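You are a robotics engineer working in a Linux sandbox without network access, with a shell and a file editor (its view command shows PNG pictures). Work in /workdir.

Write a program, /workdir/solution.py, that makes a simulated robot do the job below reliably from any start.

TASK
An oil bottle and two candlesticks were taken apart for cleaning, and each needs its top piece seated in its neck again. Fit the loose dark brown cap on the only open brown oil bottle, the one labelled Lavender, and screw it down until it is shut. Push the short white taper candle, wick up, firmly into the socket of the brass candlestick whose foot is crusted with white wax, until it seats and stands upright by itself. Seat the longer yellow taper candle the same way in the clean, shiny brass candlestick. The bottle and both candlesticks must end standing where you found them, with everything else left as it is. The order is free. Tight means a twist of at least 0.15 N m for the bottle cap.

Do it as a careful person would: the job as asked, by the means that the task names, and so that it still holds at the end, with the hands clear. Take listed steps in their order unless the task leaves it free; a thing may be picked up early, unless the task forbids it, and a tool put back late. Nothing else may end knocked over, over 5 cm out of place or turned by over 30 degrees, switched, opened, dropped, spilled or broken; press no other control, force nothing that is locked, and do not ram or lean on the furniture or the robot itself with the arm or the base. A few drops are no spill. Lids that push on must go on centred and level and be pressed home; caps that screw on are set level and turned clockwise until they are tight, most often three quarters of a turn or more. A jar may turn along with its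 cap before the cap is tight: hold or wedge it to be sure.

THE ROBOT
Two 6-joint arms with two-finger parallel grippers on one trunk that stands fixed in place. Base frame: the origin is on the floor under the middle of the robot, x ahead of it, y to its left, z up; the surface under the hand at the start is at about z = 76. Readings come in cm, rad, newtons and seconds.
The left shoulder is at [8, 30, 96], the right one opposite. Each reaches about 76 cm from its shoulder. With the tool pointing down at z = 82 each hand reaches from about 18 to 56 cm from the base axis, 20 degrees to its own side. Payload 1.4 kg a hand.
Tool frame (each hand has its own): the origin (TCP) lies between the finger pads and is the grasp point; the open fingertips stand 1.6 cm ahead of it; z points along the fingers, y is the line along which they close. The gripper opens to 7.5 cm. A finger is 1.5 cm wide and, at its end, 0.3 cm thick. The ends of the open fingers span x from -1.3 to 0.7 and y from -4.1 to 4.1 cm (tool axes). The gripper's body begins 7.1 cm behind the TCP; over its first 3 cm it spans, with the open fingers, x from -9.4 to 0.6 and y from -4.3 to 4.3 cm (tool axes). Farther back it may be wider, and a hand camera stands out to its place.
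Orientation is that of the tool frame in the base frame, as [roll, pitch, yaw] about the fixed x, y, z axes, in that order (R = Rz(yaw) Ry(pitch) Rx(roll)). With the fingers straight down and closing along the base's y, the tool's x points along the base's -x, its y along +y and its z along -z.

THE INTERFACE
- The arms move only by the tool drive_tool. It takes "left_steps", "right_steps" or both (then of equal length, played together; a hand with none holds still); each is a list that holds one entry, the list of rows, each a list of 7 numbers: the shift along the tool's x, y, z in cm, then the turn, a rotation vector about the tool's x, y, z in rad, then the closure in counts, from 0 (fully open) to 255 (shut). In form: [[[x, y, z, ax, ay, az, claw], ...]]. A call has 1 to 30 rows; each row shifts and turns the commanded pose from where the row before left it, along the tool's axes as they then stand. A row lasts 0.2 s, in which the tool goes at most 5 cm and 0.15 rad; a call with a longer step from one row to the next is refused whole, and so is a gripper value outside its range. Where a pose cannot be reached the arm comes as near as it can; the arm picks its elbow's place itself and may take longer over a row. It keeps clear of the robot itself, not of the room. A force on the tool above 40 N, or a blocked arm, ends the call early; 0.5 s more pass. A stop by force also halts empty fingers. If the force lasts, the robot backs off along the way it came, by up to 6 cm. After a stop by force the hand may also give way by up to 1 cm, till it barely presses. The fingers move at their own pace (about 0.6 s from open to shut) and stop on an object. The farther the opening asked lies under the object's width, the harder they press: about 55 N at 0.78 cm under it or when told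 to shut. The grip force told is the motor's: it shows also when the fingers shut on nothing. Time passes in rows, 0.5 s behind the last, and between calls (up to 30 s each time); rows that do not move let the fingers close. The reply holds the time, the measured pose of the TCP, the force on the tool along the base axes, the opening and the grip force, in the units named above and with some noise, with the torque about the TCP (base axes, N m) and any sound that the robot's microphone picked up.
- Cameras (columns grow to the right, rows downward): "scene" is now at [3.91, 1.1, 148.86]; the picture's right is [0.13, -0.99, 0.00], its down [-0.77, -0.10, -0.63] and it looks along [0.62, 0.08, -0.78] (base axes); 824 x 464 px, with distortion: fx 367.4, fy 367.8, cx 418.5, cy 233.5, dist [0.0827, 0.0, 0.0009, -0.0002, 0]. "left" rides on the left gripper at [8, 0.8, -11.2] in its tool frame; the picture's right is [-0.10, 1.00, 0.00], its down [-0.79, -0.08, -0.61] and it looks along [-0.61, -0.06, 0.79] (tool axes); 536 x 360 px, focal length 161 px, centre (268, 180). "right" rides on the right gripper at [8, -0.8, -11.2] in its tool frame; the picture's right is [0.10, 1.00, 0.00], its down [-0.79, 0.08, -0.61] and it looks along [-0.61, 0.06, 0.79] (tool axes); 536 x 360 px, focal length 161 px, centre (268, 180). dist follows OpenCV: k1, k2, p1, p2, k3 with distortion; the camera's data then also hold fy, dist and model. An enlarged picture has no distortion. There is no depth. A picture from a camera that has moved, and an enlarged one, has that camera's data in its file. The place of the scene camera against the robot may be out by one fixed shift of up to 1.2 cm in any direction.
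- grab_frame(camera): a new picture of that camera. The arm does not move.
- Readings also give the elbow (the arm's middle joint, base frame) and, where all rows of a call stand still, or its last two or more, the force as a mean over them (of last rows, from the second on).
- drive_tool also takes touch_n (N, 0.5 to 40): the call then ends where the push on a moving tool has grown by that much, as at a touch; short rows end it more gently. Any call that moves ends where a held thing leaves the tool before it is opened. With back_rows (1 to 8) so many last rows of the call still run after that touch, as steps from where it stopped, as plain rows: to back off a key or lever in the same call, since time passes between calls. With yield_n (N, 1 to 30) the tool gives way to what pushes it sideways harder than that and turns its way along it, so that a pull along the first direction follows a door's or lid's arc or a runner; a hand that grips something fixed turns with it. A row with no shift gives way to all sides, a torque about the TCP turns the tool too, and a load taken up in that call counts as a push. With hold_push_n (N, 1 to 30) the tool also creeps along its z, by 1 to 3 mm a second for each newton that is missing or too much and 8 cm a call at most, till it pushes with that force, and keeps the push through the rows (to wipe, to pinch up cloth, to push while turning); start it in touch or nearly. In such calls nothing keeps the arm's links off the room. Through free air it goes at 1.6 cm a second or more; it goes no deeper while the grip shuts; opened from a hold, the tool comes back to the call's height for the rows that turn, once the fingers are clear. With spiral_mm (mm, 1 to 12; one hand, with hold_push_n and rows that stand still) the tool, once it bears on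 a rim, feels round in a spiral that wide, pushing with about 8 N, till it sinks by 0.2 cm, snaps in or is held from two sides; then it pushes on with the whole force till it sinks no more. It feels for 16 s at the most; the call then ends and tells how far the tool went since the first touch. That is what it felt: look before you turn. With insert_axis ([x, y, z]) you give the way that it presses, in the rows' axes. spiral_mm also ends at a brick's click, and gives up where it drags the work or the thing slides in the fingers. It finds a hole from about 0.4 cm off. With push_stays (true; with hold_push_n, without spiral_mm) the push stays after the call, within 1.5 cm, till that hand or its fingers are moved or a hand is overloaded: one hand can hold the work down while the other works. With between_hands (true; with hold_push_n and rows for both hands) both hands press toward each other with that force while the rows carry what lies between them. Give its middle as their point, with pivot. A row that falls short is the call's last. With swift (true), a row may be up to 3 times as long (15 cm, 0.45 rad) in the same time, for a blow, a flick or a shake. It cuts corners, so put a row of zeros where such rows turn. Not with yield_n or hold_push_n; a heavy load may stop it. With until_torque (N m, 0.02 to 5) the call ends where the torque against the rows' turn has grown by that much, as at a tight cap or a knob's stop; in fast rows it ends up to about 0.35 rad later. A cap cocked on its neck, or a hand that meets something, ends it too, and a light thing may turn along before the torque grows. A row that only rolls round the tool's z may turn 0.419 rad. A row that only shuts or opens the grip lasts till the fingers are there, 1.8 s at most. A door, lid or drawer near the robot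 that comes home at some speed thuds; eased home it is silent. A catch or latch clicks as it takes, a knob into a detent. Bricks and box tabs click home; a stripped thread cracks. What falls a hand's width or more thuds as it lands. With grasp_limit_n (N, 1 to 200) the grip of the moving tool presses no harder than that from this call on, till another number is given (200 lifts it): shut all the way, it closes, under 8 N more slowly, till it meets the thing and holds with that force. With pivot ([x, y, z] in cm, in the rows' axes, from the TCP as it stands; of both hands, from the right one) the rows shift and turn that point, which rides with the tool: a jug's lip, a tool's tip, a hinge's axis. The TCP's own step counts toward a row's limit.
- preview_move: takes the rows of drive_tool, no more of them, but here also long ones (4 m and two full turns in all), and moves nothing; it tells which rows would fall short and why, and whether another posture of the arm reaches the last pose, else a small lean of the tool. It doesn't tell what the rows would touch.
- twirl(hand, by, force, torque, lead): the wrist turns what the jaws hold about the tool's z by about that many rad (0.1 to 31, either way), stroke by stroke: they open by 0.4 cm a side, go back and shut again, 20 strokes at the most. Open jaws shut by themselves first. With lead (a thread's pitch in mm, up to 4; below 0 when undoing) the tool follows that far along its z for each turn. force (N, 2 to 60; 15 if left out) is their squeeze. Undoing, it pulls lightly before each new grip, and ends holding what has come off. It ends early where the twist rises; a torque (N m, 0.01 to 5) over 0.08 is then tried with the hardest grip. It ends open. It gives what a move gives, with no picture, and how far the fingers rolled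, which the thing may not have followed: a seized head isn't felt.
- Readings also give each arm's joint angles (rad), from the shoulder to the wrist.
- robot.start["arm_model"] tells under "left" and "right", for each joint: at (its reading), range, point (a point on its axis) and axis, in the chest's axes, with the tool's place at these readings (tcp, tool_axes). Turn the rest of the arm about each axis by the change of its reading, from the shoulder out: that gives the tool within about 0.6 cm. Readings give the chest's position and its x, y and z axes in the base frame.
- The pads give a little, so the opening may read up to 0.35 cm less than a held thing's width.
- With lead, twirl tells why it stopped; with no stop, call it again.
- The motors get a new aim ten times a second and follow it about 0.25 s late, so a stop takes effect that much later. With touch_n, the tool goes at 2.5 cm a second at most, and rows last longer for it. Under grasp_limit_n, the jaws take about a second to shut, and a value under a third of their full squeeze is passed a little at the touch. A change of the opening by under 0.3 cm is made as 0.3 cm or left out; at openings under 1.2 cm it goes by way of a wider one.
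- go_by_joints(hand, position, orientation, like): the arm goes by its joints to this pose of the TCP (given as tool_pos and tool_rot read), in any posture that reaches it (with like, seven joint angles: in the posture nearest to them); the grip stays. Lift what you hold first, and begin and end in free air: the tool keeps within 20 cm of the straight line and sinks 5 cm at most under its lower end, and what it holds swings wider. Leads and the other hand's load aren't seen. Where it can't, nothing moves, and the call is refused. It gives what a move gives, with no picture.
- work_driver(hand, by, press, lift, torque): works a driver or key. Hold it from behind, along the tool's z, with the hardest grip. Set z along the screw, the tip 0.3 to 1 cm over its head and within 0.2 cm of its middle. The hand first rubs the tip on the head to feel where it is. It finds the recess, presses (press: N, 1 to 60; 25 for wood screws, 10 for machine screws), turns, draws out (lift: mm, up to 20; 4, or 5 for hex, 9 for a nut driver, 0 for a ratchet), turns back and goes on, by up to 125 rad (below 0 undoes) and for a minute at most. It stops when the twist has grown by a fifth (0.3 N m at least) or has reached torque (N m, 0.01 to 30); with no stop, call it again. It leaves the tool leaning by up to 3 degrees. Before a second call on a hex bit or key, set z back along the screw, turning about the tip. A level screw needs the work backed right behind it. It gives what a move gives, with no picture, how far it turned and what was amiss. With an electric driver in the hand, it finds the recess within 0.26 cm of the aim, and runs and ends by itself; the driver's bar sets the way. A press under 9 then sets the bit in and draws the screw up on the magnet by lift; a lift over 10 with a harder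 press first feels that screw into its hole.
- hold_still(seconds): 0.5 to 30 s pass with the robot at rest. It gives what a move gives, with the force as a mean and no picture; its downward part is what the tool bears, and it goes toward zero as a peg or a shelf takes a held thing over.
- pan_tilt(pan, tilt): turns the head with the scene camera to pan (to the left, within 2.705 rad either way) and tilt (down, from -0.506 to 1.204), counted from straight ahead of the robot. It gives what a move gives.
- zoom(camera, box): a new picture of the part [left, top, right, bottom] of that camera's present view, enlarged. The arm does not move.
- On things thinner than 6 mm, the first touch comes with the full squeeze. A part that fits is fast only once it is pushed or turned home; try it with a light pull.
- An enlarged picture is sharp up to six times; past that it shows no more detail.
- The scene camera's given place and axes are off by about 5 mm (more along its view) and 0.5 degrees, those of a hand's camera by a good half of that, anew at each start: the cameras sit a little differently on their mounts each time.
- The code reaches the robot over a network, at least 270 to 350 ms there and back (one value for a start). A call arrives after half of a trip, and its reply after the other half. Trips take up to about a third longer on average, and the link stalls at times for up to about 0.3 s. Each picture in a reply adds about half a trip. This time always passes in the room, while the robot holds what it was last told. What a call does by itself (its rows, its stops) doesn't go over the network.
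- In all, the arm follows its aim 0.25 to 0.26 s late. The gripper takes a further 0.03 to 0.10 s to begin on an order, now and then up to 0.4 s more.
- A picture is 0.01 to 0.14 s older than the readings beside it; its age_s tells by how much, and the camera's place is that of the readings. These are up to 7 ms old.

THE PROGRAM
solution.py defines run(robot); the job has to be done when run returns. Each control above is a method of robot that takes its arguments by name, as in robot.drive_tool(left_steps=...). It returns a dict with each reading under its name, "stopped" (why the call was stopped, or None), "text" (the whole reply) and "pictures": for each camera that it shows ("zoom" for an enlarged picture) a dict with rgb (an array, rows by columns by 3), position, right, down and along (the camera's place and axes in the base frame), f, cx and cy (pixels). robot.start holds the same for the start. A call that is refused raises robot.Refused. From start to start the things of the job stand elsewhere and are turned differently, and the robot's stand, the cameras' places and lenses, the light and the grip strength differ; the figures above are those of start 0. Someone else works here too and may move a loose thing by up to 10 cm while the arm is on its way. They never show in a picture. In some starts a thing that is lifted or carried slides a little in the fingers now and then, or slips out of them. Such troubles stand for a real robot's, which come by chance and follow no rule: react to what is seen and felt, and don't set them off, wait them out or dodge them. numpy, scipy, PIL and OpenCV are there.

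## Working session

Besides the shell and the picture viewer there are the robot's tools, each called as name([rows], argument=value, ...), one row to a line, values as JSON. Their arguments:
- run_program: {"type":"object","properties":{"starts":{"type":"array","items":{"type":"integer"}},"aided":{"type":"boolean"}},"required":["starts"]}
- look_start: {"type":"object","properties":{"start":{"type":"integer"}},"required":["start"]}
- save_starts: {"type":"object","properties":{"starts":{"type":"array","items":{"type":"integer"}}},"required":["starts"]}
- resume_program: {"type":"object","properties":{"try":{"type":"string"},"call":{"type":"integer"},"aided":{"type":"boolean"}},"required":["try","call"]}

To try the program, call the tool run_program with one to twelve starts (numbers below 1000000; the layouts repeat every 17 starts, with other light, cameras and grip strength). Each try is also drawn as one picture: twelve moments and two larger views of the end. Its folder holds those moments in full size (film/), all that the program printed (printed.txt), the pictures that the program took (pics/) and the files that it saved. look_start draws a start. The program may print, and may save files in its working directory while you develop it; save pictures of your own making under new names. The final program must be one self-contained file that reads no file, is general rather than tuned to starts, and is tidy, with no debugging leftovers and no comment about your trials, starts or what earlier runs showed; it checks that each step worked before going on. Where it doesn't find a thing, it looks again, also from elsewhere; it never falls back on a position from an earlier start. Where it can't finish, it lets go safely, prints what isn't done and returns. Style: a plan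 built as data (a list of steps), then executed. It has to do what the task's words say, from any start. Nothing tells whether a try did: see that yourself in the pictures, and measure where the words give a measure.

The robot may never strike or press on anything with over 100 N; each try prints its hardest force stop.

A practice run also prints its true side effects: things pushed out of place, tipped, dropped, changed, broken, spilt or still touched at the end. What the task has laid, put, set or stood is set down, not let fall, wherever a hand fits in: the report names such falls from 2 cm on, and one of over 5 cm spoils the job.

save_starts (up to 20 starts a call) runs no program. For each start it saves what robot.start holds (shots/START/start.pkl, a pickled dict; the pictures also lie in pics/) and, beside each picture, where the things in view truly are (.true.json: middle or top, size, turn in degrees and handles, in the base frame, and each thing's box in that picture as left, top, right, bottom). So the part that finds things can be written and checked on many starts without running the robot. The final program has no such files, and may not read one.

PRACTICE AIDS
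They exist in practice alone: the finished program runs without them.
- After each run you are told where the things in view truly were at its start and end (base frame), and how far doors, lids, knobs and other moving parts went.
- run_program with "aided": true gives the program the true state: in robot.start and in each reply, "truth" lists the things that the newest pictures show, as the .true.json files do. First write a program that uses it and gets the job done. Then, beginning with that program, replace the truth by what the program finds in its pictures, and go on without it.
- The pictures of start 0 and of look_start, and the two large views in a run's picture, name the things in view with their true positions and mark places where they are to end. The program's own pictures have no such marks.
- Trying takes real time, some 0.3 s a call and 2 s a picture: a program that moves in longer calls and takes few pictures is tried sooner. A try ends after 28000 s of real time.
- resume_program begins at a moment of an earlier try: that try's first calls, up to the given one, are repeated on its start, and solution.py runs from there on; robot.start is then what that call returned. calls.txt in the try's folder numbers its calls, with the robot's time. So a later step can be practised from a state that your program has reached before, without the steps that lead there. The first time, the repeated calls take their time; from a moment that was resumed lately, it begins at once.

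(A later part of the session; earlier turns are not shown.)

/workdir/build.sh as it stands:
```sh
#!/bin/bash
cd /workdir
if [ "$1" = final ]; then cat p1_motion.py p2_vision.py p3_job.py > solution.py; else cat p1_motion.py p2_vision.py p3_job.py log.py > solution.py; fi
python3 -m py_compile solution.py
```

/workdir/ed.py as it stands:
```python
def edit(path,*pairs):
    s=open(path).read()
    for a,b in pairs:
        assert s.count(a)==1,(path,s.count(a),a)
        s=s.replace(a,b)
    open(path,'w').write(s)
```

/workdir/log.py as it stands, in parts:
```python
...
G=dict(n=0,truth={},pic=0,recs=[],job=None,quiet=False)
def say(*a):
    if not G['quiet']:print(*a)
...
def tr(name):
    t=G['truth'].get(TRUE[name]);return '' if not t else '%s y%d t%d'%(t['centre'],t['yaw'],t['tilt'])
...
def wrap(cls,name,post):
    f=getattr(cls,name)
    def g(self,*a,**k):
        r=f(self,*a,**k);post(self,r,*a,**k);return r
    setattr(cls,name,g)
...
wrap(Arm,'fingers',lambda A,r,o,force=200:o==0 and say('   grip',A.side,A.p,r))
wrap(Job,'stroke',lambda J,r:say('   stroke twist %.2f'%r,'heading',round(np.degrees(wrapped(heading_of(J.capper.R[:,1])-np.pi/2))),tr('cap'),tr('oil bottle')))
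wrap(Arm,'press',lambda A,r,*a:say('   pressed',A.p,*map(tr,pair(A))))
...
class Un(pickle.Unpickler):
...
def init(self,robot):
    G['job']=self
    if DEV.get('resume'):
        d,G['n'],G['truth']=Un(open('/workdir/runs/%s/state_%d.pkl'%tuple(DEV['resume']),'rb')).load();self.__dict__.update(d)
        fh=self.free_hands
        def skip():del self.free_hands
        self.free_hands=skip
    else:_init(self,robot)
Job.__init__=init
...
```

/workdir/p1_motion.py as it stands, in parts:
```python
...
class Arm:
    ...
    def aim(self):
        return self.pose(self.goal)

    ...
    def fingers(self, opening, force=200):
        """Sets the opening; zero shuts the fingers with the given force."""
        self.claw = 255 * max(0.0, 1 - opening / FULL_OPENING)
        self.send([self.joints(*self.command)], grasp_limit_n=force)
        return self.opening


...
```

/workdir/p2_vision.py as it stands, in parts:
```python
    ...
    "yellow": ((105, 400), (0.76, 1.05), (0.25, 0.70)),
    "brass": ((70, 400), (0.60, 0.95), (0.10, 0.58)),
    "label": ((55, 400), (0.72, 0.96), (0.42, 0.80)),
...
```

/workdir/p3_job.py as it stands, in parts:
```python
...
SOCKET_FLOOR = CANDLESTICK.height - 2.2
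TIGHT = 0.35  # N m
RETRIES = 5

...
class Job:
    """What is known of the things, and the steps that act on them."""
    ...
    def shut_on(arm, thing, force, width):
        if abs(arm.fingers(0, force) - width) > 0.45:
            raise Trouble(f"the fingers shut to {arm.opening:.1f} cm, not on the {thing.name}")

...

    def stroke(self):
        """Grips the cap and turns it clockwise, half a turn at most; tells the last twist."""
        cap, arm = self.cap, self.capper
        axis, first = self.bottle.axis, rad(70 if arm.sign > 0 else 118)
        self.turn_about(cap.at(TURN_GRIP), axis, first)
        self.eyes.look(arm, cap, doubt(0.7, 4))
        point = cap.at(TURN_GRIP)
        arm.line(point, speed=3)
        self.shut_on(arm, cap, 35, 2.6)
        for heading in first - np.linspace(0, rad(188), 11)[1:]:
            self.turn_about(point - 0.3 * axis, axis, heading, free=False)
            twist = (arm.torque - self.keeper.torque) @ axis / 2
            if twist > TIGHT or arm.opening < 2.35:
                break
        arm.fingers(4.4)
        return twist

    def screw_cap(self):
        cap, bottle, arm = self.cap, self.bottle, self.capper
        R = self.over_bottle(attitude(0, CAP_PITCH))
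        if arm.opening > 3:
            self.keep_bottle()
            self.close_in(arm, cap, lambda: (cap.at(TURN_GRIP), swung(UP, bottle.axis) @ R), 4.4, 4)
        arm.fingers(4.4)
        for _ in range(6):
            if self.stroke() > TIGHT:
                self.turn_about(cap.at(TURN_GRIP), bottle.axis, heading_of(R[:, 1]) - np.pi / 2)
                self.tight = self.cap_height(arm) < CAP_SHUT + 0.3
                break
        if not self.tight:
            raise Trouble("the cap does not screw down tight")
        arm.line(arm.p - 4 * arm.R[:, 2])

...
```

View /workdir/view/a.png

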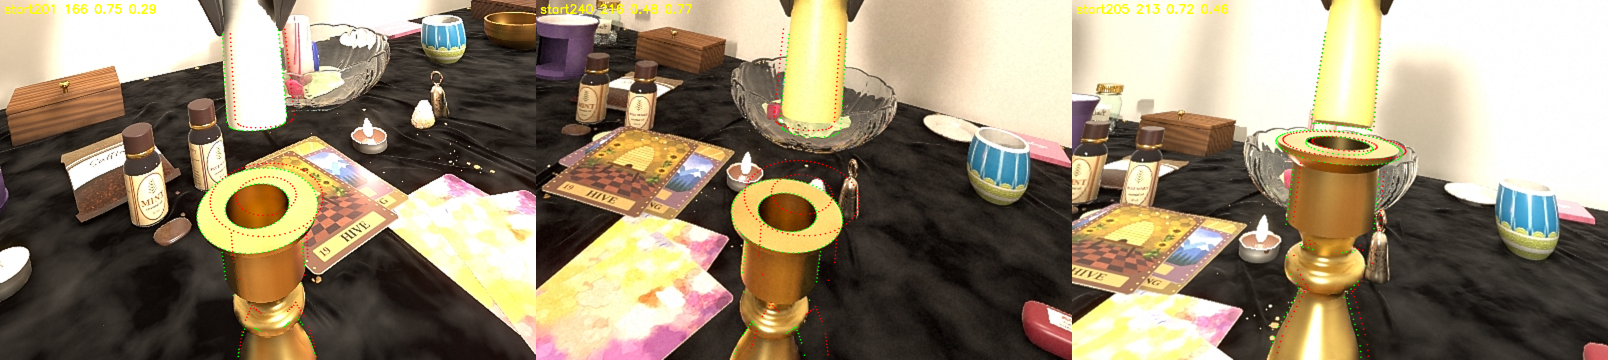

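```bash
cd /workdir && python3 - <<'E'
from ed import edit
edit('p2_vision.py',('"brass": ((70, 400), (0.60, 0.95), (0.10, 0.58))','"brass": ((70, 400), (0.60, 1.05), (0.10, 0.68))'))
E
cat > x.py <<'E'
def experiment(J):
    ta=Job.turn_about
    def t2(self,p,a,h,free=True):
        ta(self,p,a,h,free)
        if not free:print('   tw %d'%np.degrees(h),'%.2f %.2f'%(self.capper.torque@a,self.keeper.torque@a),self.capper.opening,self.capper.p-self.capper.aim()[0],self.capper.force,tr('cap'))
    Job.turn_about=t2
    J.screw_cap()
E
echo '{"resume":["038_start227",56],"exp":"x.py"}' > dev.json; ./build.sh
```

```text
(no output)
```

resume_program(try="038_start227", call=56, aided=true)

```text
start 227: the program ran to its end; ended at 121 s after 0 calls; force stops 0; side effects: lavender oil was pushed out of place; lavender oil is still touched; lavender oil/cap is still touched; picture: runs/039_start227/film.png
truly, at the start (base frame, cm): lavender oil bottle middle [50.4, 4.6, 80.0], turned -53.0 degrees; white taper candle middle [45.7, 25.0, 77.0], turned -90.0 degrees; waxy candlestick socket top [61.0, 17.0, 89.6], turned -89.0 degrees; yellow taper candle middle [43.5, -26.0, 77.0], turned -90.0 degrees; brass candlestick socket top [61.0, -18.0, 89.6], turned -97.0 degrees; bottle cap middle [44.0, 8.0, 77.1], turned -90.0 degrees; brass candlestick middle [61.0, -18.0, 83.9], turned -90.0 degrees; waxy candlestick middle [61.0, 17.0, 83.9], turned -90.0 degrees; shelter card middle [66.4, 41.1, 76.2], its own corners [[59.0, 45.5, 76.1], [59.6, 35.8, 76.1], [73.8, 36.7, 76.1], [73.2, 46.4, 76.1]], 100% lying open; purple stone middle [67.5, 41.0, 77.0], turned 145.0 degrees; trust card middle [67.0, -42.6, 76.9], its own corners [[59.8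, -37.9, 76.8], [60.0, -47.5, 76.8], [74.2, -47.3, 76.9], [74.0, -37.6, 76.9]], 100% lying open; renewal card middle [66.9, 54.9, 76.2], its own corners [[60.2, 60.3, 76.1], [59.5, 50.6, 76.1], [73.6, 49.5, 76.1], [74.4, 59.2, 76.1]], 100% lying open; marbled begin card middle [66.4, -4.1, 76.1], its own corners [[60.5, 2.1, 76.0], [58.4, -7.4, 76.0], [72.3, -10.4, 76.0], [74.3, -0.9, 76.1]], 100% lying open; pink stone middle [68.0, 55.0, 77.0], turned -74.0 degrees; marbled listen card middle [67.5, -56.5, 76.1], its own corners [[59.9, -52.4, 76.0], [60.9, -62.1, 76.0], [75.1, -60.6, 76.0], [74.1, -50.9, 76.0]], 100% lying open; marbled breathe card middle [69.4, -2.7, 76.0], its own corners [[61.7, 1.1, 76.0], [63.1, -8.5, 76.0], [77.1, -6.5, 76.0], [75.7, 3.1, 76.0]], 100% lying open
truly, at the end (base frame, cm): lavender oil bottle middle [34.4, 16.7, 90.8], turned -53.0 degrees; white taper candle middle [45.7, 25.0, 77.0], turned -90.0 degrees; waxy candlestick socket top [61.0, 17.0, 89.6], turned -89.0 degrees; yellow taper candle middle [43.5, -26.0, 77.0], turned -90.0 degrees; brass candlestick socket top [61.0, -18.0, 89.6], turned -97.0 degrees; bottle cap middle [34.5, 16.8, 94.8], turned -87.0 degrees; waxy candlestick middle [61.0, 17.0, 83.9], turned -90.0 degrees; marbled begin card middle [66.4, -4.1, 76.1], its own corners [[60.5, 2.1, 76.0], [58.4, -7.4, 76.0], [72.3, -10.4, 76.0], [74.3, -0.9, 76.1]], 100% lying open; marbled breathe card middle [69.4, -2.7, 76.0], its own corners [[61.7, 1.1, 76.0], [63.1, -8.5, 76.0], [77.1, -6.5, 76.0], [75.7, 3.1, 76.0]], 100% lying open; shelter card middle [66.4, 41.1, 76.2], its own corners [[59.0, 45.5, 76.1], [59.6, 35.8, 76.1], [73.8, 36.7, 76.1], [73.2, 46.4, 76.1]], 100% lying open; purple stone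 middle [67.5, 41.0, 77.0], turned 145.0 degrees; brass candlestick middle [61.0, -18.0, 83.9], turned -90.0 degrees
                                                                                                                                                                                                                                                                                                                                                                                                                                                                                                                                                                                                                                                                                                                                                                                                                                                                                                                                                                                                                                                                                                                                                                                                                                                                                                                                                                                                                                                                                                                                                                                                                                                                                                                                                                                                                                                                                                                                                                                                                                                                                                                                                                                                                                                                                                                                                                           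                                                                                                                                                                                                                       .
```

```bash
cd /workdir && grep -v '^ *$' runs/039_start227/printed.txt | cut -c1-200 | head -20
```

```text
-- screw_cap call 56 t 120.9
Traceback (most recent call last):
  File "solution.py", line 1498, in run
    if DEV.get('exp'):exec(open('/workdir/'+DEV['exp']).read(),globals());experiment(Job(robot))
                                                                          ~~~~~~~~~~^^^^^^^^^^^^
  File "<string>", line 7, in experiment
  File "solution.py", line 1475, in g
    if nm!='search':dump()
                    ~~~~^^
  File "solution.py", line 1469, in dump
    with open('state_%d.pkl'%G['n'],'wb') as f:Pk(f).dump((J.__dict__,G['n'],G['truth']))
                                               ~~~~~~~~~~^^^^^^^^^^^^^^^^^^^^^^^^^^^^^^^^
AttributeError: Can't get local object 'init.<locals>.skip'
calls 56 pics 0
.                                                                                                                                                                                                       
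```

```bash
cd /workdir && sed -i 's/^def experiment(J):/def experiment(J):\n    del J.free_hands/' x.py && python3 - <<'E'
from ed import edit
edit('log.py',("        fh=self.free_hands\n        def skip():del self.free_hands\n        self.free_hands=skip\n","        def skip():del self.free_hands\n        self.free_hands=skip\n"))
E
./build.sh
```

```text
(no output)
```

resume_program(try="038_start227", call=56, aided=true)

```text
start 227: the program ran to its end; ended at 194 s after 44 calls; force stops 0; side effects: lavender oil was pushed out of place; lavender oil is still touched; picture: runs/040_start227/film.png
truly, at the start (base frame, cm): lavender oil bottle middle [50.4, 4.6, 80.0], turned -53.0 degrees; white taper candle middle [45.7, 25.0, 77.0], turned -90.0 degrees; waxy candlestick socket top [61.0, 17.0, 89.6], turned -89.0 degrees; yellow taper candle middle [43.5, -26.0, 77.0], turned -90.0 degrees; brass candlestick socket top [61.0, -18.0, 89.6], turned -97.0 degrees; bottle cap middle [44.0, 8.0, 77.1], turned -90.0 degrees; brass candlestick middle [61.0, -18.0, 83.9], turned -90.0 degrees; waxy candlestick middle [61.0, 17.0, 83.9], turned -90.0 degrees; shelter card middle [66.4, 41.1, 76.2], its own corners [[59.0, 45.5, 76.1], [59.6, 35.8, 76.1], [73.8, 36.7, 76.1], [73.2, 46.4, 76.1]], 100% lying open; purple stone middle [67.5, 41.0, 77.0], turned 145.0 degrees; trust card middle [67.0, -42.6, 76.9], its own corners [[59.8, -37.9, 76.8], [60.0, -47.5, 76.8], [74.2, -47.3, 76.9], [74.0, -37.6, 76.9]], 100% lying open; renewal card middle [66.9, 54.9, 76.2], its own corners [[60.2, 60.3, 76.1], [59.5, 50.6, 76.1], [73.6, 49.5, 76.1], [74.4, 59.2, 76.1]], 100% lying open; marbled begin card middle [66.4, -4.1, 76.1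], its own corners [[60.5, 2.1, 76.0], [58.4, -7.4, 76.0], [72.3, -10.4, 76.0], [74.3, -0.9, 76.1]], 100% lying open; pink stone middle [68.0, 55.0, 77.0], turned -74.0 degrees; marbled listen card middle [67.5, -56.5, 76.1], its own corners [[59.9, -52.4, 76.0], [60.9, -62.1, 76.0], [75.1, -60.6, 76.0], [74.1, -50.9, 76.0]], 100% lying open; marbled breathe card middle [69.4, -2.7, 76.0], its own corners [[61.7, 1.1, 76.0], [63.1, -8.5, 76.0], [77.1, -6.5, 76.0], [75.7, 3.1, 76.0]], 100% lying open
truly, at the end (base frame, cm): lavender oil bottle middle [33.9, 17.2, 90.7], turned -52.0 degrees; white taper candle middle [45.7, 25.0, 77.0], turned -90.0 degrees; waxy candlestick socket top [61.0, 17.0, 89.6], turned -89.0 degrees; yellow taper candle middle [43.5, -26.0, 77.0], turned -90.0 degrees; brass candlestick socket top [61.0, -18.0, 89.6], turned -97.0 degrees; bottle cap middle [34.0, 17.3, 94.3], turned -176.0 degrees; waxy candlestick middle [61.0, 17.0, 83.9], turned -90.0 degrees; marbled begin card middle [66.4, -4.1, 76.1], its own corners [[60.5, 2.1, 76.0], [58.4, -7.4, 76.0], [72.3, -10.4, 76.0], [74.3, -0.9, 76.1]], 100% lying open; marbled breathe card middle [69.4, -2.7, 76.0], its own corners [[61.7, 1.1, 76.0], [63.1, -8.5, 76.0], [77.1, -6.5, 76.0], [75.7, 3.1, 76.0]], 100% lying open; roots card middle [66.4, 41.0, 76.0], its own corners [[58.9, 45.3, 76.0], [59.7, 35.6, 76.0], [73.9, 36.7, 76.0], [73.1, 46.4, 76.0]], 100% lying open; rain card middle [66.5, 40.9, 76.1], its own corners [[59.1, 45.3, 76.1], [59.7, 35.6, 76.1], [73.9, 36.6, 76.1], [73.2, 46.3, 76.1]], 100% lying open; shelter card middle [66.4, 41.1, 76.2], its own corners [[59.0, 45.5, 76.1], [59.6, 35.8, 76.1], [73.8, 36.7, 76.1], [73.2, 46.4, 76.1]], 100% lying open; purple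 stone middle [67.5, 41.0, 77.0], turned 145.0 degrees; brass candlestick middle [61.0, -18.0, 83.9], turned -90.0 degrees
                                                                                                                                                                                                                                                                                                                                                                                                                                                                                                                                                                                                                                                                                                                                                                                                                                                                                                                                                                                                                                                                                                                                                                                                                                                                                                                                                                                                                                                                                                                                                                                                                                                                                                                                                                                                                                                                                                                                                                                                                                                                                                                                                                                                                                                                                                                                                                     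                                                                                                                                                                                                                             .
```

```bash
cd /workdir && grep -E "tw |stroke|grip" runs/040_start227/printed.txt | cut -c1-150 | tail -32
```

```text
   grip left [34.79 17.22 95.01] 2.55
   tw 51 0.09 -0.11 2.55 [-0.18 -0.15  0.22] [ 4.9 -3.1  2. ] [34.5, 16.8, 94.7] y-106 t1
   tw 32 0.11 -0.11 2.55 [-0.22 -0.21  0.19] [ 1.8 -0.9  2.1] [34.4, 16.9, 94.6] y-125 t1
   tw 13 0.08 -0.12 2.55 [-0.26 -0.17  0.18] [-0.1  0.   0.6] [34.2, 17.0, 94.6] y-144 t2
   tw -5 0.11 -0.09 2.55 [-0.25 -0.26  0.12] [ 4.1 -2.1  2.2] [34.2, 17.0, 94.6] y-163 t2
   tw -24 0.09 -0.06 2.55 [-0.3  -0.31  0.11] [ 2.2 -1.2  1.1] [34.1, 17.1, 94.6] y178 t2
   tw -42 0.02 0.01 2.55 [-0.38 -0.36  0.08] [-1.4 -0.7 -0.1] [34.1, 17.1, 94.5] y160 t2
   tw -61 0.08 -0.03 2.55 [-0.41 -0.42  0.06] [-2.4 -0.5 -0.9] [34.1, 17.1, 94.5] y141 t3
   tw -80 0.06 0.06 2.55 [-0.52 -0.44  0.01] [-2.1 -0.8 -0.7] [34.2, 17.1, 94.5] y122 t3
   tw -99 0.09 0.06 2.55 [-0.62 -0.46 -0.02] [-1.9 -1.4  0.3] [34.2, 17.2, 94.4] y103 t3
   tw -118 0.08 0.07 2.55 [-0.71 -0.38 -0.01] [-2.2 -1.3 -0.3] [34.2, 17.2, 94.4] y84 t3
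   stroke twist 0.01 heading -118 [34.2, 17.2, 94.4] y86 t3 [34.1, 17.0, 90.7] y-52 t3
   grip left [34.59 17.73 94.62] 2.58
   tw 51 0.08 -0.06 2.58 [-0.06 -0.12  0.19] [ 4.8 -2.6  2.1] [34.3, 17.1, 94.4] y67 t3
   tw 32 0.05 -0.10 2.58 [ 0.04 -0.2   0.16] [ 3.2 -2.2  0.4] [34.2, 17.2, 94.4] y48 t3
   tw 13 0.10 -0.03 2.58 [ 0.01 -0.28  0.17] [ 0.9 -1.2  0.3] [34.1, 17.2, 94.4] y29 t3
   tw -5 -0.02 -0.03 2.58 [ 0.03 -0.46  0.21] [ 3.5 -0.8  0.8] [34.1, 17.2, 94.4] y10 t3
   tw -24 0.09 -0.01 2.58 [ 0.01 -0.59  0.27] [ 0.2 -0.5  0.1] [34.1, 17.2, 94.4] y-8 t3
   tw -42 0.11 -0.06 2.58 [-0.1  -0.76  0.26] [-2.5  0.9 -0.8] [34.1, 17.2, 94.4] y-27 t2
   tw -61 0.13 -0.10 2.58 [-0.2  -0.78  0.22] [-5.8  0.9 -2.2] [34.1, 17.2, 94.4] y-46 t2
   tw -80 0.08 -0.07 2.58 [-0.39 -0.83  0.21] [-2.7  0.9 -0.8] [34.0, 17.3, 94.4] y-64 t2
   tw -99 0.06 -0.06 2.58 [-0.61 -0.82  0.19] [-3.3 -0.7  0.3] [34.0, 17.3, 94.4] y-83 t3
   tw -118 0.08 -0.01 2.58 [-0.78 -0.73  0.16] [-2.  -0.5 -0.1] [34.0, 17.3, 94.3] y-102 t3
   stroke twist 0.04 heading -118 [34.0, 17.3, 94.3] y-100 t3 [34.0, 17.1, 90.8] y-52 t3
   grip left [34.29 17.78 94.69] 2.58
   tw 51 0.10 0.04 2.58 [-0.01  0.01  0.28] [ 5.3 -2.9  3.3] [34.1, 17.3, 94.3] y-119 t3
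   tw 32 0.10 -0.09 2.58 [ 0.09 -0.2   0.29] [ 3.6 -1.1  2. ] [34.1, 17.3, 94.3] y-138 t3
   tw 13 0.22 -0.20 2.58 [ 0.15 -0.32  0.28] [-1.  -0.1  0.1] [34.0, 17.3, 94.3] y-156 t3
   tw -5 0.38 -0.19 2.58 [ 0.21 -0.49  0.32] [ 0.9 -1.6 -0.6] [34.1, 17.3, 94.3] y-174 t3
   tw -24 0.45 -0.31 2.5 [ 0.47 -0.72  0.34] [ 3.1 -3.4  0.7] [34.0, 17.3, 94.3] y-177 t3
   stroke twist 0.38 heading -24 [34.0, 17.3, 94.3] y-176 t3 [33.9, 17.2, 90.7] y-52 t3
```

```bash
cd /workdir && python3 - <<'E'
from ed import edit
edit('p3_job.py',
('''    def stroke(self):
        """Grips the cap and turns it clockwise, half a turn at most; tells the last twist."""''','''    def stroke(self, force):
        """Grips the cap and turns it clockwise, half a turn at most; tells whether it is tight."""'''),
('''        self.shut_on(arm, cap, 35, 2.6)
        for heading''','''        self.shut_on(arm, cap, force, 2.6)
        twists = [0]
        for heading'''),
('''            twist = (arm.torque - self.keeper.torque) @ axis / 2
            if twist > TIGHT or arm.opening < 2.35:
                break
        arm.fingers(4.4)
        return twist
''','''            twists.append((arm.torque - self.keeper.torque) @ axis / 2)
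            tight = twists[-1] > TIGHT_AT_ONCE or min(twists[-2:]) > TIGHT_TWICE
            if tight or arm.opening < 2.35:
                break
        arm.fingers(4.4)
        return tight
'''),
('''        for _ in range(6):
            if self.stroke() > TIGHT:''','''        for force in (35, 35, 35, 45, 45, 55):
            if self.stroke(force):'''),
('''TIGHT = 0.35  # N m
''','''TIGHT_AT_ONCE, TIGHT_TWICE = 0.35, 0.25  # N m, in one reading or in two that follow each other
'''))
edit('log.py',("wrap(Job,'stroke',lambda J,r:say('   stroke twist %.2f'%r,","G['tw']=[]\nwrap(Job,'turn_about',lambda J,r,p,a,h,free=True:free or G['tw'].append((J.capper.torque-J.keeper.torque)@a/2))\nwrap(Job,'stroke',lambda J,r,f:say('   stroke twist','/'.join('%.2f'%t for t in G['tw'][-3 if r else -1:]),"))
E
echo '{}' > dev.json; ./build.sh
```

```text
(no output)
```

run_program(starts=[244,300,301,302,303,304,305,306,307,308,309,310], aided=true)

```text
start 244: the program ran to its end; ended at 444 s after 207 calls; force stops 0; side effects: none; picture: runs/041_start244/film.png
truly, at the start (base frame, cm): lavender oil bottle middle [50.4, 4.6, 80.0], turned -53.0 degrees; white taper candle middle [45.7, 25.0, 77.0], turned -90.0 degrees; waxy candlestick socket top [61.0, 17.0, 89.6], turned -89.0 degrees; yellow taper candle middle [43.5, -26.0, 77.0], turned -90.0 degrees; brass candlestick socket top [61.0, -18.0, 89.6], turned -97.0 degrees; bottle cap middle [44.0, 8.0, 77.1], turned -90.0 degrees; brass candlestick middle [61.0, -18.0, 83.9], turned -90.0 degrees; waxy candlestick middle [61.0, 17.0, 83.9], turned -90.0 degrees; shelter card middle [66.4, 41.1, 76.2], its own corners [[59.0, 45.5, 76.1], [59.6, 35.8, 76.1], [73.8, 36.7, 76.1],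 [73.2, 46.4, 76.1]], 100% lying open; purple stone middle [67.5, 41.0, 77.0], turned 145.0 degrees; trust card middle [67.0, -42.6, 76.9], its own corners [[59.8, -37.9, 76.8], [60.0, -47.5, 76.8], [74.2, -47.3, 76.9], [74.0, -37.6, 76.9]], 100% lying open; renewal card middle [66.9, 54.9, 76.2], its own corners [[60.2, 60.3, 76.1], [59.5, 50.6, 76.1], [73.6, 49.5, 76.1], [74.4, 59.2, 76.1]], 100% lying open; marbled begin card middle [66.4, -4.1, 76.1], its own corners [[60.5, 2.1, 76.0], [58.4, -7.4, 76.0], [72.3, -10.4, 76.0], [74.3, -0.9, 76.1]], 100% lying open; pink stone middle [68.0, 55.0, 77.0], turned -74.0 degrees; marbled listen card middle [67.5, -56.5, 76.1], its own corners [[59.9, -52.4, 76.0], [60.9, -62.1, 76.0], [75.1, -60.6, 76.0], [74.1, -50.9, 76.0]], 100% lying open; marbled breathe card middle [69.4, -2.7, 76.0], its own corners [[61.7, 1.1, 76.0], [63.1, -8.5, 76.0], [77.1, -6.5, 76.0], [75.7, 3.1, 76.0]], 100% lying open
truly, at the end (base frame, cm): lavender oil bottle middle [50.2, 5.3, 80.0], turned -51.0 degrees; white taper candle middle [61.0, 17.0, 93.8], turned 77.0 degrees; waxy candlestick socket top [61.0, 17.0, 89.6], turned -89.0 degrees; yellow taper candle middle [61.1, -17.9, 96.1], turned 100.0 degrees; brass candlestick socket top [61.1, -18.0, 89.6], turned -97.0 degrees
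truly, parts that move: lighter trigger slides from 0 (shut) to 9 (open) mm: -0 at the start, -0 to -0 on the way, -0 at the end
                                                                                                                                                                                                                                                                                                                                                                                                                                                                                                                                                                                                                                                                                                                                                                                                                                                                                                                                                                                                                                                                                                                                                                                                                                                                                                                                                                                                                                                                                                                                                                                                                                                                                                                                                                                                                                                                                                                                                                                                                                                                                                                                                                                                                                                                                                                                                               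                                                                                                                                                                                                                                   .

start 300: the program ran to its end; ended at 469 s after 220 calls; force stops 0; side effects: none; picture: runs/041_start300/film.png
truly, at the start (base frame, cm): lavender oil bottle middle [45.8, 2.7, 80.0], turned 159.0 degrees; white taper candle middle [45.7, 25.0, 77.0], turned -90.0 degrees; waxy candlestick socket top [61.0, 17.0, 89.6], turned -89.0 degrees; yellow taper candle middle [43.5, -26.0, 77.0], turned -90.0 degrees; brass candlestick socket top [61.0, -18.0, 89.6], turned -97.0 degrees; bottle cap middle [44.0, 8.0, 77.1], turned -90.0 degrees; brass candlestick middle [61.0, -18.0, 83.9], turned -90.0 degrees; waxy candlestick middle [61.0, 17.0, 83.9], turned -90.0 degrees; shelter card middle [66.4, 41.1, 76.2], its own corners [[59.0, 45.5, 76.1], [59.6, 35.8, 76.1], [73.8, 36.7, 76.1], [73.2, 46.4, 76.1]], 100% lying open; purple stone middle [67.5, 41.0, 77.0], turned 145.0 degrees; trust card middle [67.0, -42.6, 76.9], its own corners [[59.8, -37.9, 76.8], [60.0, -47.5, 76.8], [74.2, -47.3, 76.9], [74.0, -37.6, 76.9]], 100% lying open; renewal card middle [66.9, 54.9, 76.2], its own corners [[60.2, 60.3, 76.1], [59.5, 50.6, 76.1], [73.6, 49.5, 76.1], [74.4, 59.2, 76.1]], 100% lying open; marbled begin card middle [66.4, -4.1, 76.1], its own corners [[60.5, 2.1, 76.0], [58.4, -7.4, 76.0], [72.3, -10.4, 76.0], [74.3, -0.9, 76.1]], 100% lying open; pink stone middle [68.0, 55.0, 77.0], turned -74.0 degrees; marbled listen card middle [67.5, -56.5, 76.1], its own corners [[59.9, -52.4, 76.0], [60.9, -62.1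, 76.0], [75.1, -60.6, 76.0], [74.1, -50.9, 76.0]], 100% lying open; marbled breathe card middle [69.4, -2.7, 76.0], its own corners [[61.7, 1.1, 76.0], [63.1, -8.5, 76.0], [77.1, -6.5, 76.0], [75.7, 3.1, 76.0]], 100% lying open
truly, at the end (base frame, cm): lavender oil bottle middle [45.1, 2.9, 80.0], turned 158.0 degrees; white taper candle middle [61.1, 17.0, 93.8], turned 96.0 degrees; waxy candlestick socket top [61.0, 17.0, 89.6], turned -89.0 degrees; yellow taper candle middle [61.1, -18.0, 96.1], turned -77.0 degrees; brass candlestick socket top [61.0, -18.0, 89.6], turned -97.0 degrees
truly, parts that move: lighter trigger slides from 0 (shut) to 9 (open) mm: -0 at the start, -0 to -0 on the way, -0 at the end
                                                                                                                                                                                                                                                                                                                                                                                                                                                                                                                                                                                                                                                                                                                                                                                                                                                                                                                                                                                                                                                                                                                                                                                                                                                                                                                                                                                                                                                                                                                                                                                                                                                                                                                            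                                                                                                                                                                                                                                                                                                                                                                                                                                                                                                                                                                                                                                                                                                                                                                                                                                                                      .

start 301: the program ran to its end; ended at 429 s after 208 calls; force stops 0; side effects: none; picture: runs/041_start301/film.png
truly, at the start (base frame, cm): lavender oil bottle middle [45.3, 10.9, 80.0], turned -37.0 degrees; white taper candle middle [45.7, 35.0, 77.0], turned -90.0 degrees; waxy candlestick socket top [61.0, 27.0, 89.6], turned -89.0 degrees; yellow taper candle middle [43.5, -16.0, 77.0], turned -90.0 degrees; brass candlestick socket top [61.0, -8.0, 89.6], turned -97.0 degrees; bottle cap middle [44.0, 18.0, 77.1], turned -90.0 degrees; waxy candlestick middle [61.0, 27.0, 83.9], turned -90.0 degrees; trust card middle [67.0, -32.6, 76.9], its own corners [[59.8, -27.9, 76.8], [60.0, -37.5, 76.8], [74.2, -37.3, 76.9], [74.0, -27.6, 76.9]], 100% lying open; ember card middle [66.9, -32.5, 76.5], its own corners [[59.8, -27.7, 76.4], [59.9, -37.4, 76.4], [74.1, -37.2, 76.5], [74.0, -27.5, 76.4]], 100% lying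 open; brass candlestick middle [61.0, -8.0, 83.9], turned -90.0 degrees; marbled listen card middle [67.5, -46.5, 76.1], its own corners [[59.9, -42.4, 76.0], [60.9, -52.1, 76.0], [75.1, -50.6, 76.0], [74.1, -40.9, 76.0]], 100% lying open; shelter card middle [66.4, 51.1, 76.2], its own corners [[59.0, 55.5, 76.1], [59.6, 45.8, 76.1], [73.8, 46.7, 76.1], [73.2, 56.4, 76.1]], 100% lying open; purple stone middle [67.5, 51.0, 77.0], turned 145.0 degrees; marbled begin card middle [66.4, 5.9, 76.1], its own corners [[60.5, 12.1, 76.0], [58.4, 2.6, 76.0], [72.3, -0.4, 76.0], [74.3, 9.1, 76.1]], 100% lying open; marbled breathe card middle [69.4, 7.3, 76.0], its own corners [[61.7, 11.1, 76.0], [63.1, 1.5, 76.0], [77.1, 3.5, 76.0], [75.7, 13.1, 76.0]], 100% lying open; lighter trigger middle [80.4, -28.4, 76.9], slid to -0.0 (shut 0.0, open 0.9)
truly, at the end (base frame, cm): lavender oil bottle middle [44.6, 11.1, 80.0], turned -38.0 degrees; white taper candle middle [61.1, 27.0, 93.8], turned 114.0 degrees; waxy candlestick socket top [61.0, 27.0, 89.6], turned -88.0 degrees; yellow taper candle middle [61.0, -8.0, 96.1], turned 41.0 degrees; brass candlestick socket top [61.0, -8.0, 89.6], turned -97.0 degrees
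truly, parts that move: lighter trigger slides from 0 (shut) to 9 (open) mm: -0 at the start, -0 to -0 on the way, -0 at the end
                                                                                                                                                                                                                                                                                                                                                                                                                                                                                                                                                                                                                                                                                                                                                                                                                                                                                                                                                                                                                                                                                                                                                                                                                                                                                                                                                                                                                                                                                                                                                                                                                                                                                                                                                                                                                                                                                                                                                                                                                                                                                                                                                                                                                                                                                                                                                               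                                                                                                                                                                                                                                   .

start 302: the program ran to its end; ended at 513 s after 244 calls; force stops 0; side effects: none; picture: runs/041_start302/film.png
truly, at the start (base frame, cm): lavender oil bottle middle [49.4, 7.1, 80.0], turned -166.0 degrees; white taper candle middle [45.7, 30.0, 77.0], turned -90.0 degrees; waxy candlestick socket top [61.0, 22.0, 89.6], turned -89.0 degrees; yellow taper candle middle [43.5, -21.0, 77.0], turned -90.0 degrees; brass candlestick socket top [61.0, -13.0, 89.6], turned -97.0 degrees; bottle cap middle [44.0, 13.0, 77.1], turned -90.0 degrees; waxy candlestick middle [61.0, 22.0, 83.9], turned -90.0 degrees; brass candlestick middle [61.0, -13.0, 83.9], turned -90.0 degrees; trust card middle [67.0, -37.6, 76.9], its own corners [[59.8, -32.9, 76.8], [60.0, -42.5, 76.8], [74.2, -42.3, 76.9], [74.0, -32.6, 76.9]], 100% lying open; shelter card middle [66.4, 46.1, 76.2], its own corners [[59.0, 50.5, 76.1], [59.6, 40.8, 76.1], [73.8, 41.7, 76.1], [73.2, 51.4, 76.1]], 100% lying open; marbled listen card middle [67.5, -51.5, 76.1], its own corners [[59.9, -47.4, 76.0], [60.9, -57.1, 76.0], [75.1, -55.6, 76.0], [74.1, -45.9, 76.0]], 100% lying open; marbled begin card middle [66.4, 0.9, 76.1], its own corners [[60.5, 7.1, 76.0], [58.4, -2.4, 76.0], [72.3, -5.4, 76.0], [74.3, 4.1, 76.1]], 100% lying open; renewal card middle [66.9, 59.9, 76.2], its own corners [[60.2, 65.3, 76.1], [59.5, 55.6, 76.1], [73.6, 54.5, 76.1], [74.4, 64.2, 76.1]], 100% lying open; marbled breathe card middle [69.4, 2.3, 76.0], its own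 corners [[61.7, 6.1, 76.0], [63.1, -3.5, 76.0], [77.1, -1.5, 76.0], [75.7, 8.1, 76.0]], 100% lying open; pink stone middle [68.0, 60.0, 77.0], turned -74.0 degrees; candle lighter middle [80.7, -36.2, 76.9], turned -90.0 degrees
truly, at the end (base frame, cm): lavender oil bottle middle [48.8, 7.3, 80.0], turned -174.0 degrees; white taper candle middle [61.2, 21.9, 93.8], turned -97.0 degrees; waxy candlestick socket top [61.1, 22.0, 89.6], turned -89.0 degrees; yellow taper candle middle [61.1, -13.0, 96.1], turned 116.0 degrees; brass candlestick socket top [61.1, -13.0, 89.6], turned -97.0 degrees
truly, parts that move: lighter trigger slides from 0 (shut) to 9 (open) mm: -0 at the start, -0 to -0 on the way, -0 at the end
                                                                                                                                                                                                                                                                                                                                                                                                                                                                                                                                                                                                                                                                                                                                                                                                                                                                                                                                                                                                                                                                                                                                                                                                                                                                                                                                                                                                                                                                                                                                                                                                                                                                                                                         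                                                                                                                                                                                                                                                                                                                                                                                                                                                                                                                                                                                                                                                                                                                                                                                                                                                                         .

start 303: the program ran to its end; ended at 456 s after 222 calls; force stops 0; side effects: none; picture: runs/041_start303/film.png
truly, at the start (base frame, cm): lavender oil bottle middle [47.6, -4.9, 80.0], turned -12.0 degrees; white taper candle middle [45.7, 25.0, 77.0], turned -90.0 degrees; waxy candlestick socket top [61.0, 17.0, 89.6], turned -89.0 degrees; yellow taper candle middle [43.5, -26.0, 77.0], turned -90.0 degrees; brass candlestick socket top [61.0, -18.0, 89.6], turned -97.0 degrees; bottle cap middle [44.0, 8.0, 77.1], turned -90.0 degrees; brass candlestick middle [61.0, -18.0, 83.9], turned -90.0 degrees; waxy candlestick middle [61.0, 17.0, 83.9], turned -90.0 degrees; shelter card middle [66.4, 41.1, 76.2], its own corners [[59.0, 45.5, 76.1], [59.6, 35.8, 76.1], [73.8, 36.7, 76.1], [73.2, 46.4, 76.1]], 100% lying open; purple stone middle [67.5, 41.0, 77.0], turned 145.0 degrees; trust card middle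 [67.0, -42.6, 76.9], its own corners [[59.8, -37.9, 76.8], [60.0, -47.5, 76.8], [74.2, -47.3, 76.9], [74.0, -37.6, 76.9]], 100% lying open; frost card middle [67.0, -42.5, 76.3], its own corners [[59.8, -37.7, 76.2], [60.0, -47.4, 76.2], [74.2, -47.2, 76.2], [74.0, -37.5, 76.2]], 100% lying open; renewal card middle [66.9, 54.9, 76.2], its own corners [[60.2, 60.3, 76.1], [59.5, 50.6, 76.1], [73.6, 49.5, 76.1], [74.4, 59.2, 76.1]], 100% lying open; marbled begin card middle [66.4, -4.1, 76.1], its own corners [[60.5, 2.1, 76.0], [58.4, -7.4, 76.0], [72.3, -10.4, 76.0], [74.3, -0.9, 76.1]], 100% lying open; pink stone middle [68.0, 55.0, 77.0], turned -74.0 degrees; marbled listen card middle [67.5, -56.5, 76.1], its own corners [[59.9, -52.4, 76.0], [60.9, -62.1, 76.0], [75.1, -60.6, 76.0], [74.1, -50.9, 76.0]], 100% lying open
truly, at the end (base frame, cm): lavender oil bottle middle [47.0, -4.3, 80.0], turned -13.0 degrees; white taper candle middle [61.0, 17.0, 93.8], turned -77.0 degrees; waxy candlestick socket top [61.0, 17.0, 89.6], turned -88.0 degrees; yellow taper candle middle [61.1, -18.0, 96.1], turned 109.0 degrees; brass candlestick socket top [61.0, -18.0, 89.6], turned -97.0 degrees
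                                                                                                                                                                                                                                                                                                                                                                                                                                                                                                                                                                                                                                                                                                                                                                                                                                                                                                                                                                                                                                                                                                                                                                                                                                                                                                                                                                                                                                                                                                                                                                                                                                                                                                                                                                                                                                                                                                                                                                                                                                                                                                                                                                                                                                                                                                                                                                                                                                                                                                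                                                                                                  .

start 304: the program ran to its end; ended at 432 s after 209 calls; force stops 0; side effects: none; picture: runs/041_start304/film.png
truly, at the start (base frame, cm): lavender oil bottle middle [51.7, -3.5, 80.0], turned -14.0 degrees; white taper candle middle [45.7, 25.0, 77.0], turned -90.0 degrees; waxy candlestick socket top [61.0, 17.0, 89.6], turned -89.0 degrees; yellow taper candle middle [43.5, -26.0, 77.0], turned -90.0 degrees; brass candlestick socket top [61.0, -18.0, 89.6], turned -97.0 degrees; bottle cap middle [44.0, 8.0, 77.1], turned -90.0 degrees; brass candlestick middle [61.0, -18.0, 83.9], turned -90.0 degrees; waxy candlestick middle [61.0, 17.0, 83.9], turned -90.0 degrees; shelter card middle [66.4, 41.1, 76.2], its own corners [[59.0, 45.5, 76.1], [59.6, 35.8, 76.1], [73.8, 36.7, 76.1], [73.2, 46.4, 76.1]], 100% lying open; trust card middle [67.0, -42.6, 76.9], its own corners [[59.8, -37.9, 76.8], [60.0, -47.5, 76.8], [74.2, -47.3, 76.9], [74.0, -37.6, 76.9]], 100% lying open; purple stone middle [67.5, 41.0, 77.0], turned 145.0 degrees; marbled begin card middle [66.4, -4.1, 76.1], its own corners [[60.5, 2.1, 76.0], [58.4, -7.4, 76.0], [72.3, -10.4, 76.0], [74.3, -0.9, 76.1]], 100% lying open; renewal card middle [66.9, 54.9, 76.2], its own corners [[60.2, 60.3, 76.1], [59.5, 50.6, 76.1], [73.6, 49.5, 76.1], [74.4, 59.2, 76.1]], 100% lying open; pink stone middle [68.0, 55.0, 77.0], turned -74.0 degrees; marbled listen card middle [67.5, -56.5, 76.1], its own corners [[59.9, -52.4, 76.0], [60.9, -62.1, 76.0], [75.1, -60.6, 76.0], [74.1, -50.9, 76.0]], 100% lying open; marbled breathe card middle [69.4, -2.7, 76.0], its own corners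 [[61.7, 1.1, 76.0], [63.1, -8.5, 76.0], [77.1, -6.5, 76.0], [75.7, 3.1, 76.0]], 100% lying open
truly, at the end (base frame, cm): lavender oil bottle middle [51.3, -3.1, 80.0], turned -12.0 degrees; white taper candle middle [61.1, 16.9, 93.8], turned 79.0 degrees; waxy candlestick socket top [61.1, 17.0, 89.6], turned -89.0 degrees; yellow taper candle middle [60.6, -18.1, 96.1], turned 110.0 degrees; brass candlestick socket top [60.6, -18.1, 89.6], turned -98.0 degrees
                                                                                                                                                                                                                                                                                                                                                                                                                                                                                                                                                                                                                                                                                                                                                                                                                                                                                                                                                                                                                                                                                                                                                                                                                                                                                                                                                                                                                                                                                                                                                                                                                                                                                                                                                                                                                                                                                                                                                                                                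                                                                                                                                                                                                                                                                                                                                                                                                                                                                                                                                                                                                  .

start 305: the program ran to its end; ended at 506 s after 245 calls; force stops 0; side effects: none; picture: runs/041_start305/film.png
truly, at the start (base frame, cm): lavender oil bottle middle [51.3, 4.9, 80.0], turned 105.0 degrees; white taper candle middle [45.7, 35.0, 77.0], turned -90.0 degrees; waxy candlestick socket top [61.0, 27.0, 89.6], turned -89.0 degrees; yellow taper candle middle [43.5, -16.0, 77.0], turned -90.0 degrees; brass candlestick socket top [61.0, -8.0, 89.6], turned -97.0 degrees; bottle cap middle [44.0, 18.0, 77.1], turned -90.0 degrees; waxy candlestick middle [61.0, 27.0, 83.9], turned -90.0 degrees; trust card middle [67.0, -32.6, 76.9], its own corners [[59.8, -27.9, 76.8], [60.0, -37.5, 76.8], [74.2, -37.3, 76.9], [74.0, -27.6, 76.9]], 100% lying open; brass candlestick middle [61.0, -8.0, 83.9], turned -90.0 degrees; marbled listen card middle [67.5, -46.5, 76.1], its own corners [[59.9, -42.4, 76.0], [60.9, -52.1, 76.0], [75.1, -50.6, 76.0], [74.1, -40.9, 76.0]], 100% lying open; shelter card middle [66.4, 51.1, 76.2], its own corners [[59.0, 55.5, 76.1], [59.6, 45.8, 76.1], [73.8, 46.7, 76.1], [73.2, 56.4, 76.1]], 100% lying open; marbled begin card middle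 [66.4, 5.9, 76.1], its own corners [[60.5, 12.1, 76.0], [58.4, 2.6, 76.0], [72.3, -0.4, 76.0], [74.3, 9.1, 76.1]], 100% lying open; marbled breathe card middle [69.4, 7.3, 76.0], its own corners [[61.7, 11.1, 76.0], [63.1, 1.5, 76.0], [77.1, 3.5, 76.0], [75.7, 13.1, 76.0]], 100% lying open; lighter trigger middle [80.4, -28.4, 76.9], slid to -0.0 (shut 0.0, open 0.9); hive card middle [79.6, 18.1, 76.8], its own corners [[71.4, 20.7, 77.1], [74.2, 11.5, 76.3], [87.8, 15.6, 76.4], [85.0, 24.8, 77.1]], 100% lying open; candle lighter middle [80.7, -31.2, 76.9], turned -90.0 degrees
truly, at the end (base frame, cm): lavender oil bottle middle [50.9, 5.2, 80.0], turned 106.0 degrees; white taper candle middle [61.0, 27.0, 93.8], turned -94.0 degrees; waxy candlestick socket top [60.9, 27.0, 89.6], turned -89.0 degrees; yellow taper candle middle [61.1, -8.0, 96.1], turned 115.0 degrees; brass candlestick socket top [61.0, -8.0, 89.6], turned -97.0 degrees
truly, parts that move: lighter trigger slides from 0 (shut) to 9 (open) mm: -0 at the start, -0 to -0 on the way, -0 at the end
                                                                                                                                                                                                                                                                                                                                                                                                                                                                                                                                                                                                                                                                                                                                                                                                                                                                                                                                                                                                                                                                                                                                                                                                                                                                                                                                                      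                                                                                                                                                                                                                                                                                                                                                                                                                                                                                                                                                                                                                                                                                                                                                                                                                                                                                                                                                                                                                                                                                                                                                                                                                                            .

start 306: the program ran to its end; ended at 436 s after 207 calls; force stops 0; side effects: none; picture: runs/041_start306/film.png
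truly, at the start (base frame, cm): lavender oil bottle middle [42.3, 12.9, 80.0], turned 140.0 degrees; white taper candle middle [40.7, 35.0, 77.0], turned -90.0 degrees; waxy candlestick socket top [56.0, 27.0, 89.6], turned -89.0 degrees; yellow taper candle middle [38.5, -16.0, 77.0], turned -90.0 degrees; brass candlestick socket top [56.0, -8.0, 89.6], turned -97.0 degrees; bottle cap middle [39.0, 18.0, 77.1], turned -90.0 degrees; waxy candlestick middle [56.0, 27.0, 83.9], turned -90.0 degrees; trust card middle [62.0, -32.6, 76.9], its own corners [[54.8, -27.9, 76.8], [55.0, -37.5, 76.8], [69.2, -37.3, 76.9], [69.0, -27.6, 76.9]], 100% lying open; moss card middle [62.0, -32.5, 76.8], its own corners [[54.8, -27.8, 76.8], [55.0, -37.5, 76.8], [69.2, -37.2, 76.8], [69.0, -27.5, 76.8]], 100% lying open; brass candlestick middle [56.0, -8.0, 83.9], turned -90.0 degrees; marbled listen card middle [62.5, -46.5, 76.1], its own corners [[54.9, -42.4, 76.0], [55.9, -52.1, 76.0], [70.1, -50.6, 76.0], [69.1, -40.9, 76.0]], 100% lying open; shelter card middle [61.4, 51.1, 76.2], its own corners [[54.0, 55.5, 76.1], [54.6, 45.8, 76.1], [68.8, 46.7, 76.1], [68.2, 56.4, 76.1]], 100% lying open; purple stone middle [62.5, 51.0, 77.0], turned 145.0 degrees; marbled begin card middle [61.4, 5.9, 76.1], its own corners [[55.5, 12.1, 76.0], [53.4, 2.6, 76.0], [67.3, -0.4, 76.0], [69.3, 9.1, 76.1]], 100% lying open; marbled breathe card middle [64.4, 7.3, 76.0], its own corners [[56.7, 11.1, 76.0], [58.1, 1.5, 76.0], [72.1, 3.5, 76.0], [70.7, 13.1, 76.0]], 100% lying open; hive card middle [74.6, 18.1, 76.8], its own corners [[66.4, 20.7, 77.1], [69.2, 11.5, 76.3], [82.8, 15.6, 76.4], [80.0, 24.8, 77.1]], 100% lying open
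truly, at the end (base frame, cm): lavender oil bottle middle [41.5, 13.0, 80.0], turned 141.0 degrees; white taper candle middle [56.0, 27.0, 93.8], turned 68.0 degrees; waxy candlestick socket top [56.0, 27.0, 89.6], turned -88.0 degrees; yellow taper candle middle [56.2, -7.9, 96.1], turned -91.0 degrees; brass candlestick socket top [56.1, -7.9, 89.6], turned -97.0 degrees; shelter card middle [61.4, 51.1, 76.2], its own corners [[54.0, 55.5, 76.1], [54.6, 45.8, 76.1], [68.8, 46.7, 76.1], [68.2, 56.4, 76.1]], 100% lying open; rain card middle [61.5, 50.9, 76.1], its own corners [[54.1, 55.3, 76.1], [54.7, 45.6, 76.1], [68.9, 46.6, 76.1], [68.2, 56.3, 76.1]], 100% lying open; purple stone middle [62.5, 51.0, 77.0], turned 145.0 degrees; marbled listen card middle [62.5, -46.5, 76.1], its own corners [[54.9, -42.4, 76.0], [55.9, -52.1, 76.0], [70.1, -50.6, 76.0], [69.1, -40.9, 76.0]], 100% lying open; renewal card middle [61.9, 64.9, 76.2], its own corners [[55.2, 70.3, 76.1], [54.5, 60.6, 76.1], [68.6, 59.5, 76.1], [69.4, 69.2, 76.1]], 100% lying open; pink stone middle [63.0, 65.0, 77.0], turned -74.0 degrees; waxy candlestick middle [56.0, 27.0, 83.9], turned -90.0 degrees
                                                                                                                                                                                                                                                                                                                                                                                                                                                                                                                                                                                                                                                                                                                                                                                                                                                                                                                                                                                                                                                                                                                                                                                                                                                  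                                                                                                                                                                                                                                                                                                                                                                                                                                                                                                                                                                                                                                                                                                                                                                                                                                                                                                                                                                                                                                                                                                                                                                                                                                                                                                                                                .

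start 307: the program ran to its end; ended at 516 s after 242 calls; force stops 0; side effects: none; picture: runs/041_start307/film.png
truly, at the start (base frame, cm): lavender oil bottle middle [51.3, 6.5, 80.0], turned -6.0 degrees; white taper candle middle [50.7, 30.0, 77.0], turned -90.0 degrees; waxy candlestick socket top [66.0, 22.0, 89.6], turned -89.0 degrees; yellow taper candle middle [48.5, -21.0, 77.0], turned -90.0 degrees; brass candlestick socket top [66.0, -13.0, 89.6], turned -97.0 degrees; bottle cap middle [49.0, 13.0, 77.1], turned -90.0 degrees; waxy candlestick middle [66.0, 22.0, 83.9], turned -90.0 degrees; brass candlestick middle [66.0, -13.0, 83.9], turned -90.0 degrees; trust card middle [72.0, -37.6, 76.9], its own corners [[64.8, -32.9, 76.8], [65.0, -42.5, 76.8], [79.2, -42.3, 76.9], [79.0, -32.6, 76.9]], 100% lying open; ember card middle [71.9, -37.5, 76.5], its own corners [[64.8, -32.7, 76.4], [64.9, -42.4, 76.4], [79.1, -42.2, 76.5], [79.0, -32.5, 76.4]], 100% lying open; shelter card middle [71.4, 46.1, 76.2], its own corners [[64.0, 50.5, 76.1], [64.6, 40.8, 76.1], [78.8, 41.7, 76.1], [78.2, 51.4, 76.1]], 100% lying open; purple stone middle [72.5, 46.0, 77.0], turned 145.0 degrees; marbled listen card middle [72.5, -51.5, 76.1], its own corners [[64.9, -47.4, 76.0], [65.9, -57.1, 76.0], [80.1, -55.6, 76.0], [79.1, -45.9, 76.0]], 100% lying open; marbled begin card middle [71.4, 0.9, 76.1], its own corners [[65.5, 7.1, 76.0], [63.4, -2.4, 76.0], [77.3, -5.4, 76.0], [79.3, 4.1, 76.1]], 100% lying open
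truly, at the end (base frame, cm): lavender oil bottle middle [51.0, 7.0, 80.0], turned -7.0 degrees; white taper candle middle [66.1, 22.0, 93.8], turned 48.0 degrees; waxy candlestick socket top [66.1, 22.0, 89.6], turned -88.0 degrees; yellow taper candle middle [66.0, -13.0, 96.1], turned 99.0 degrees; brass candlestick socket top [66.0, -13.0, 89.6], turned -97.0 degrees
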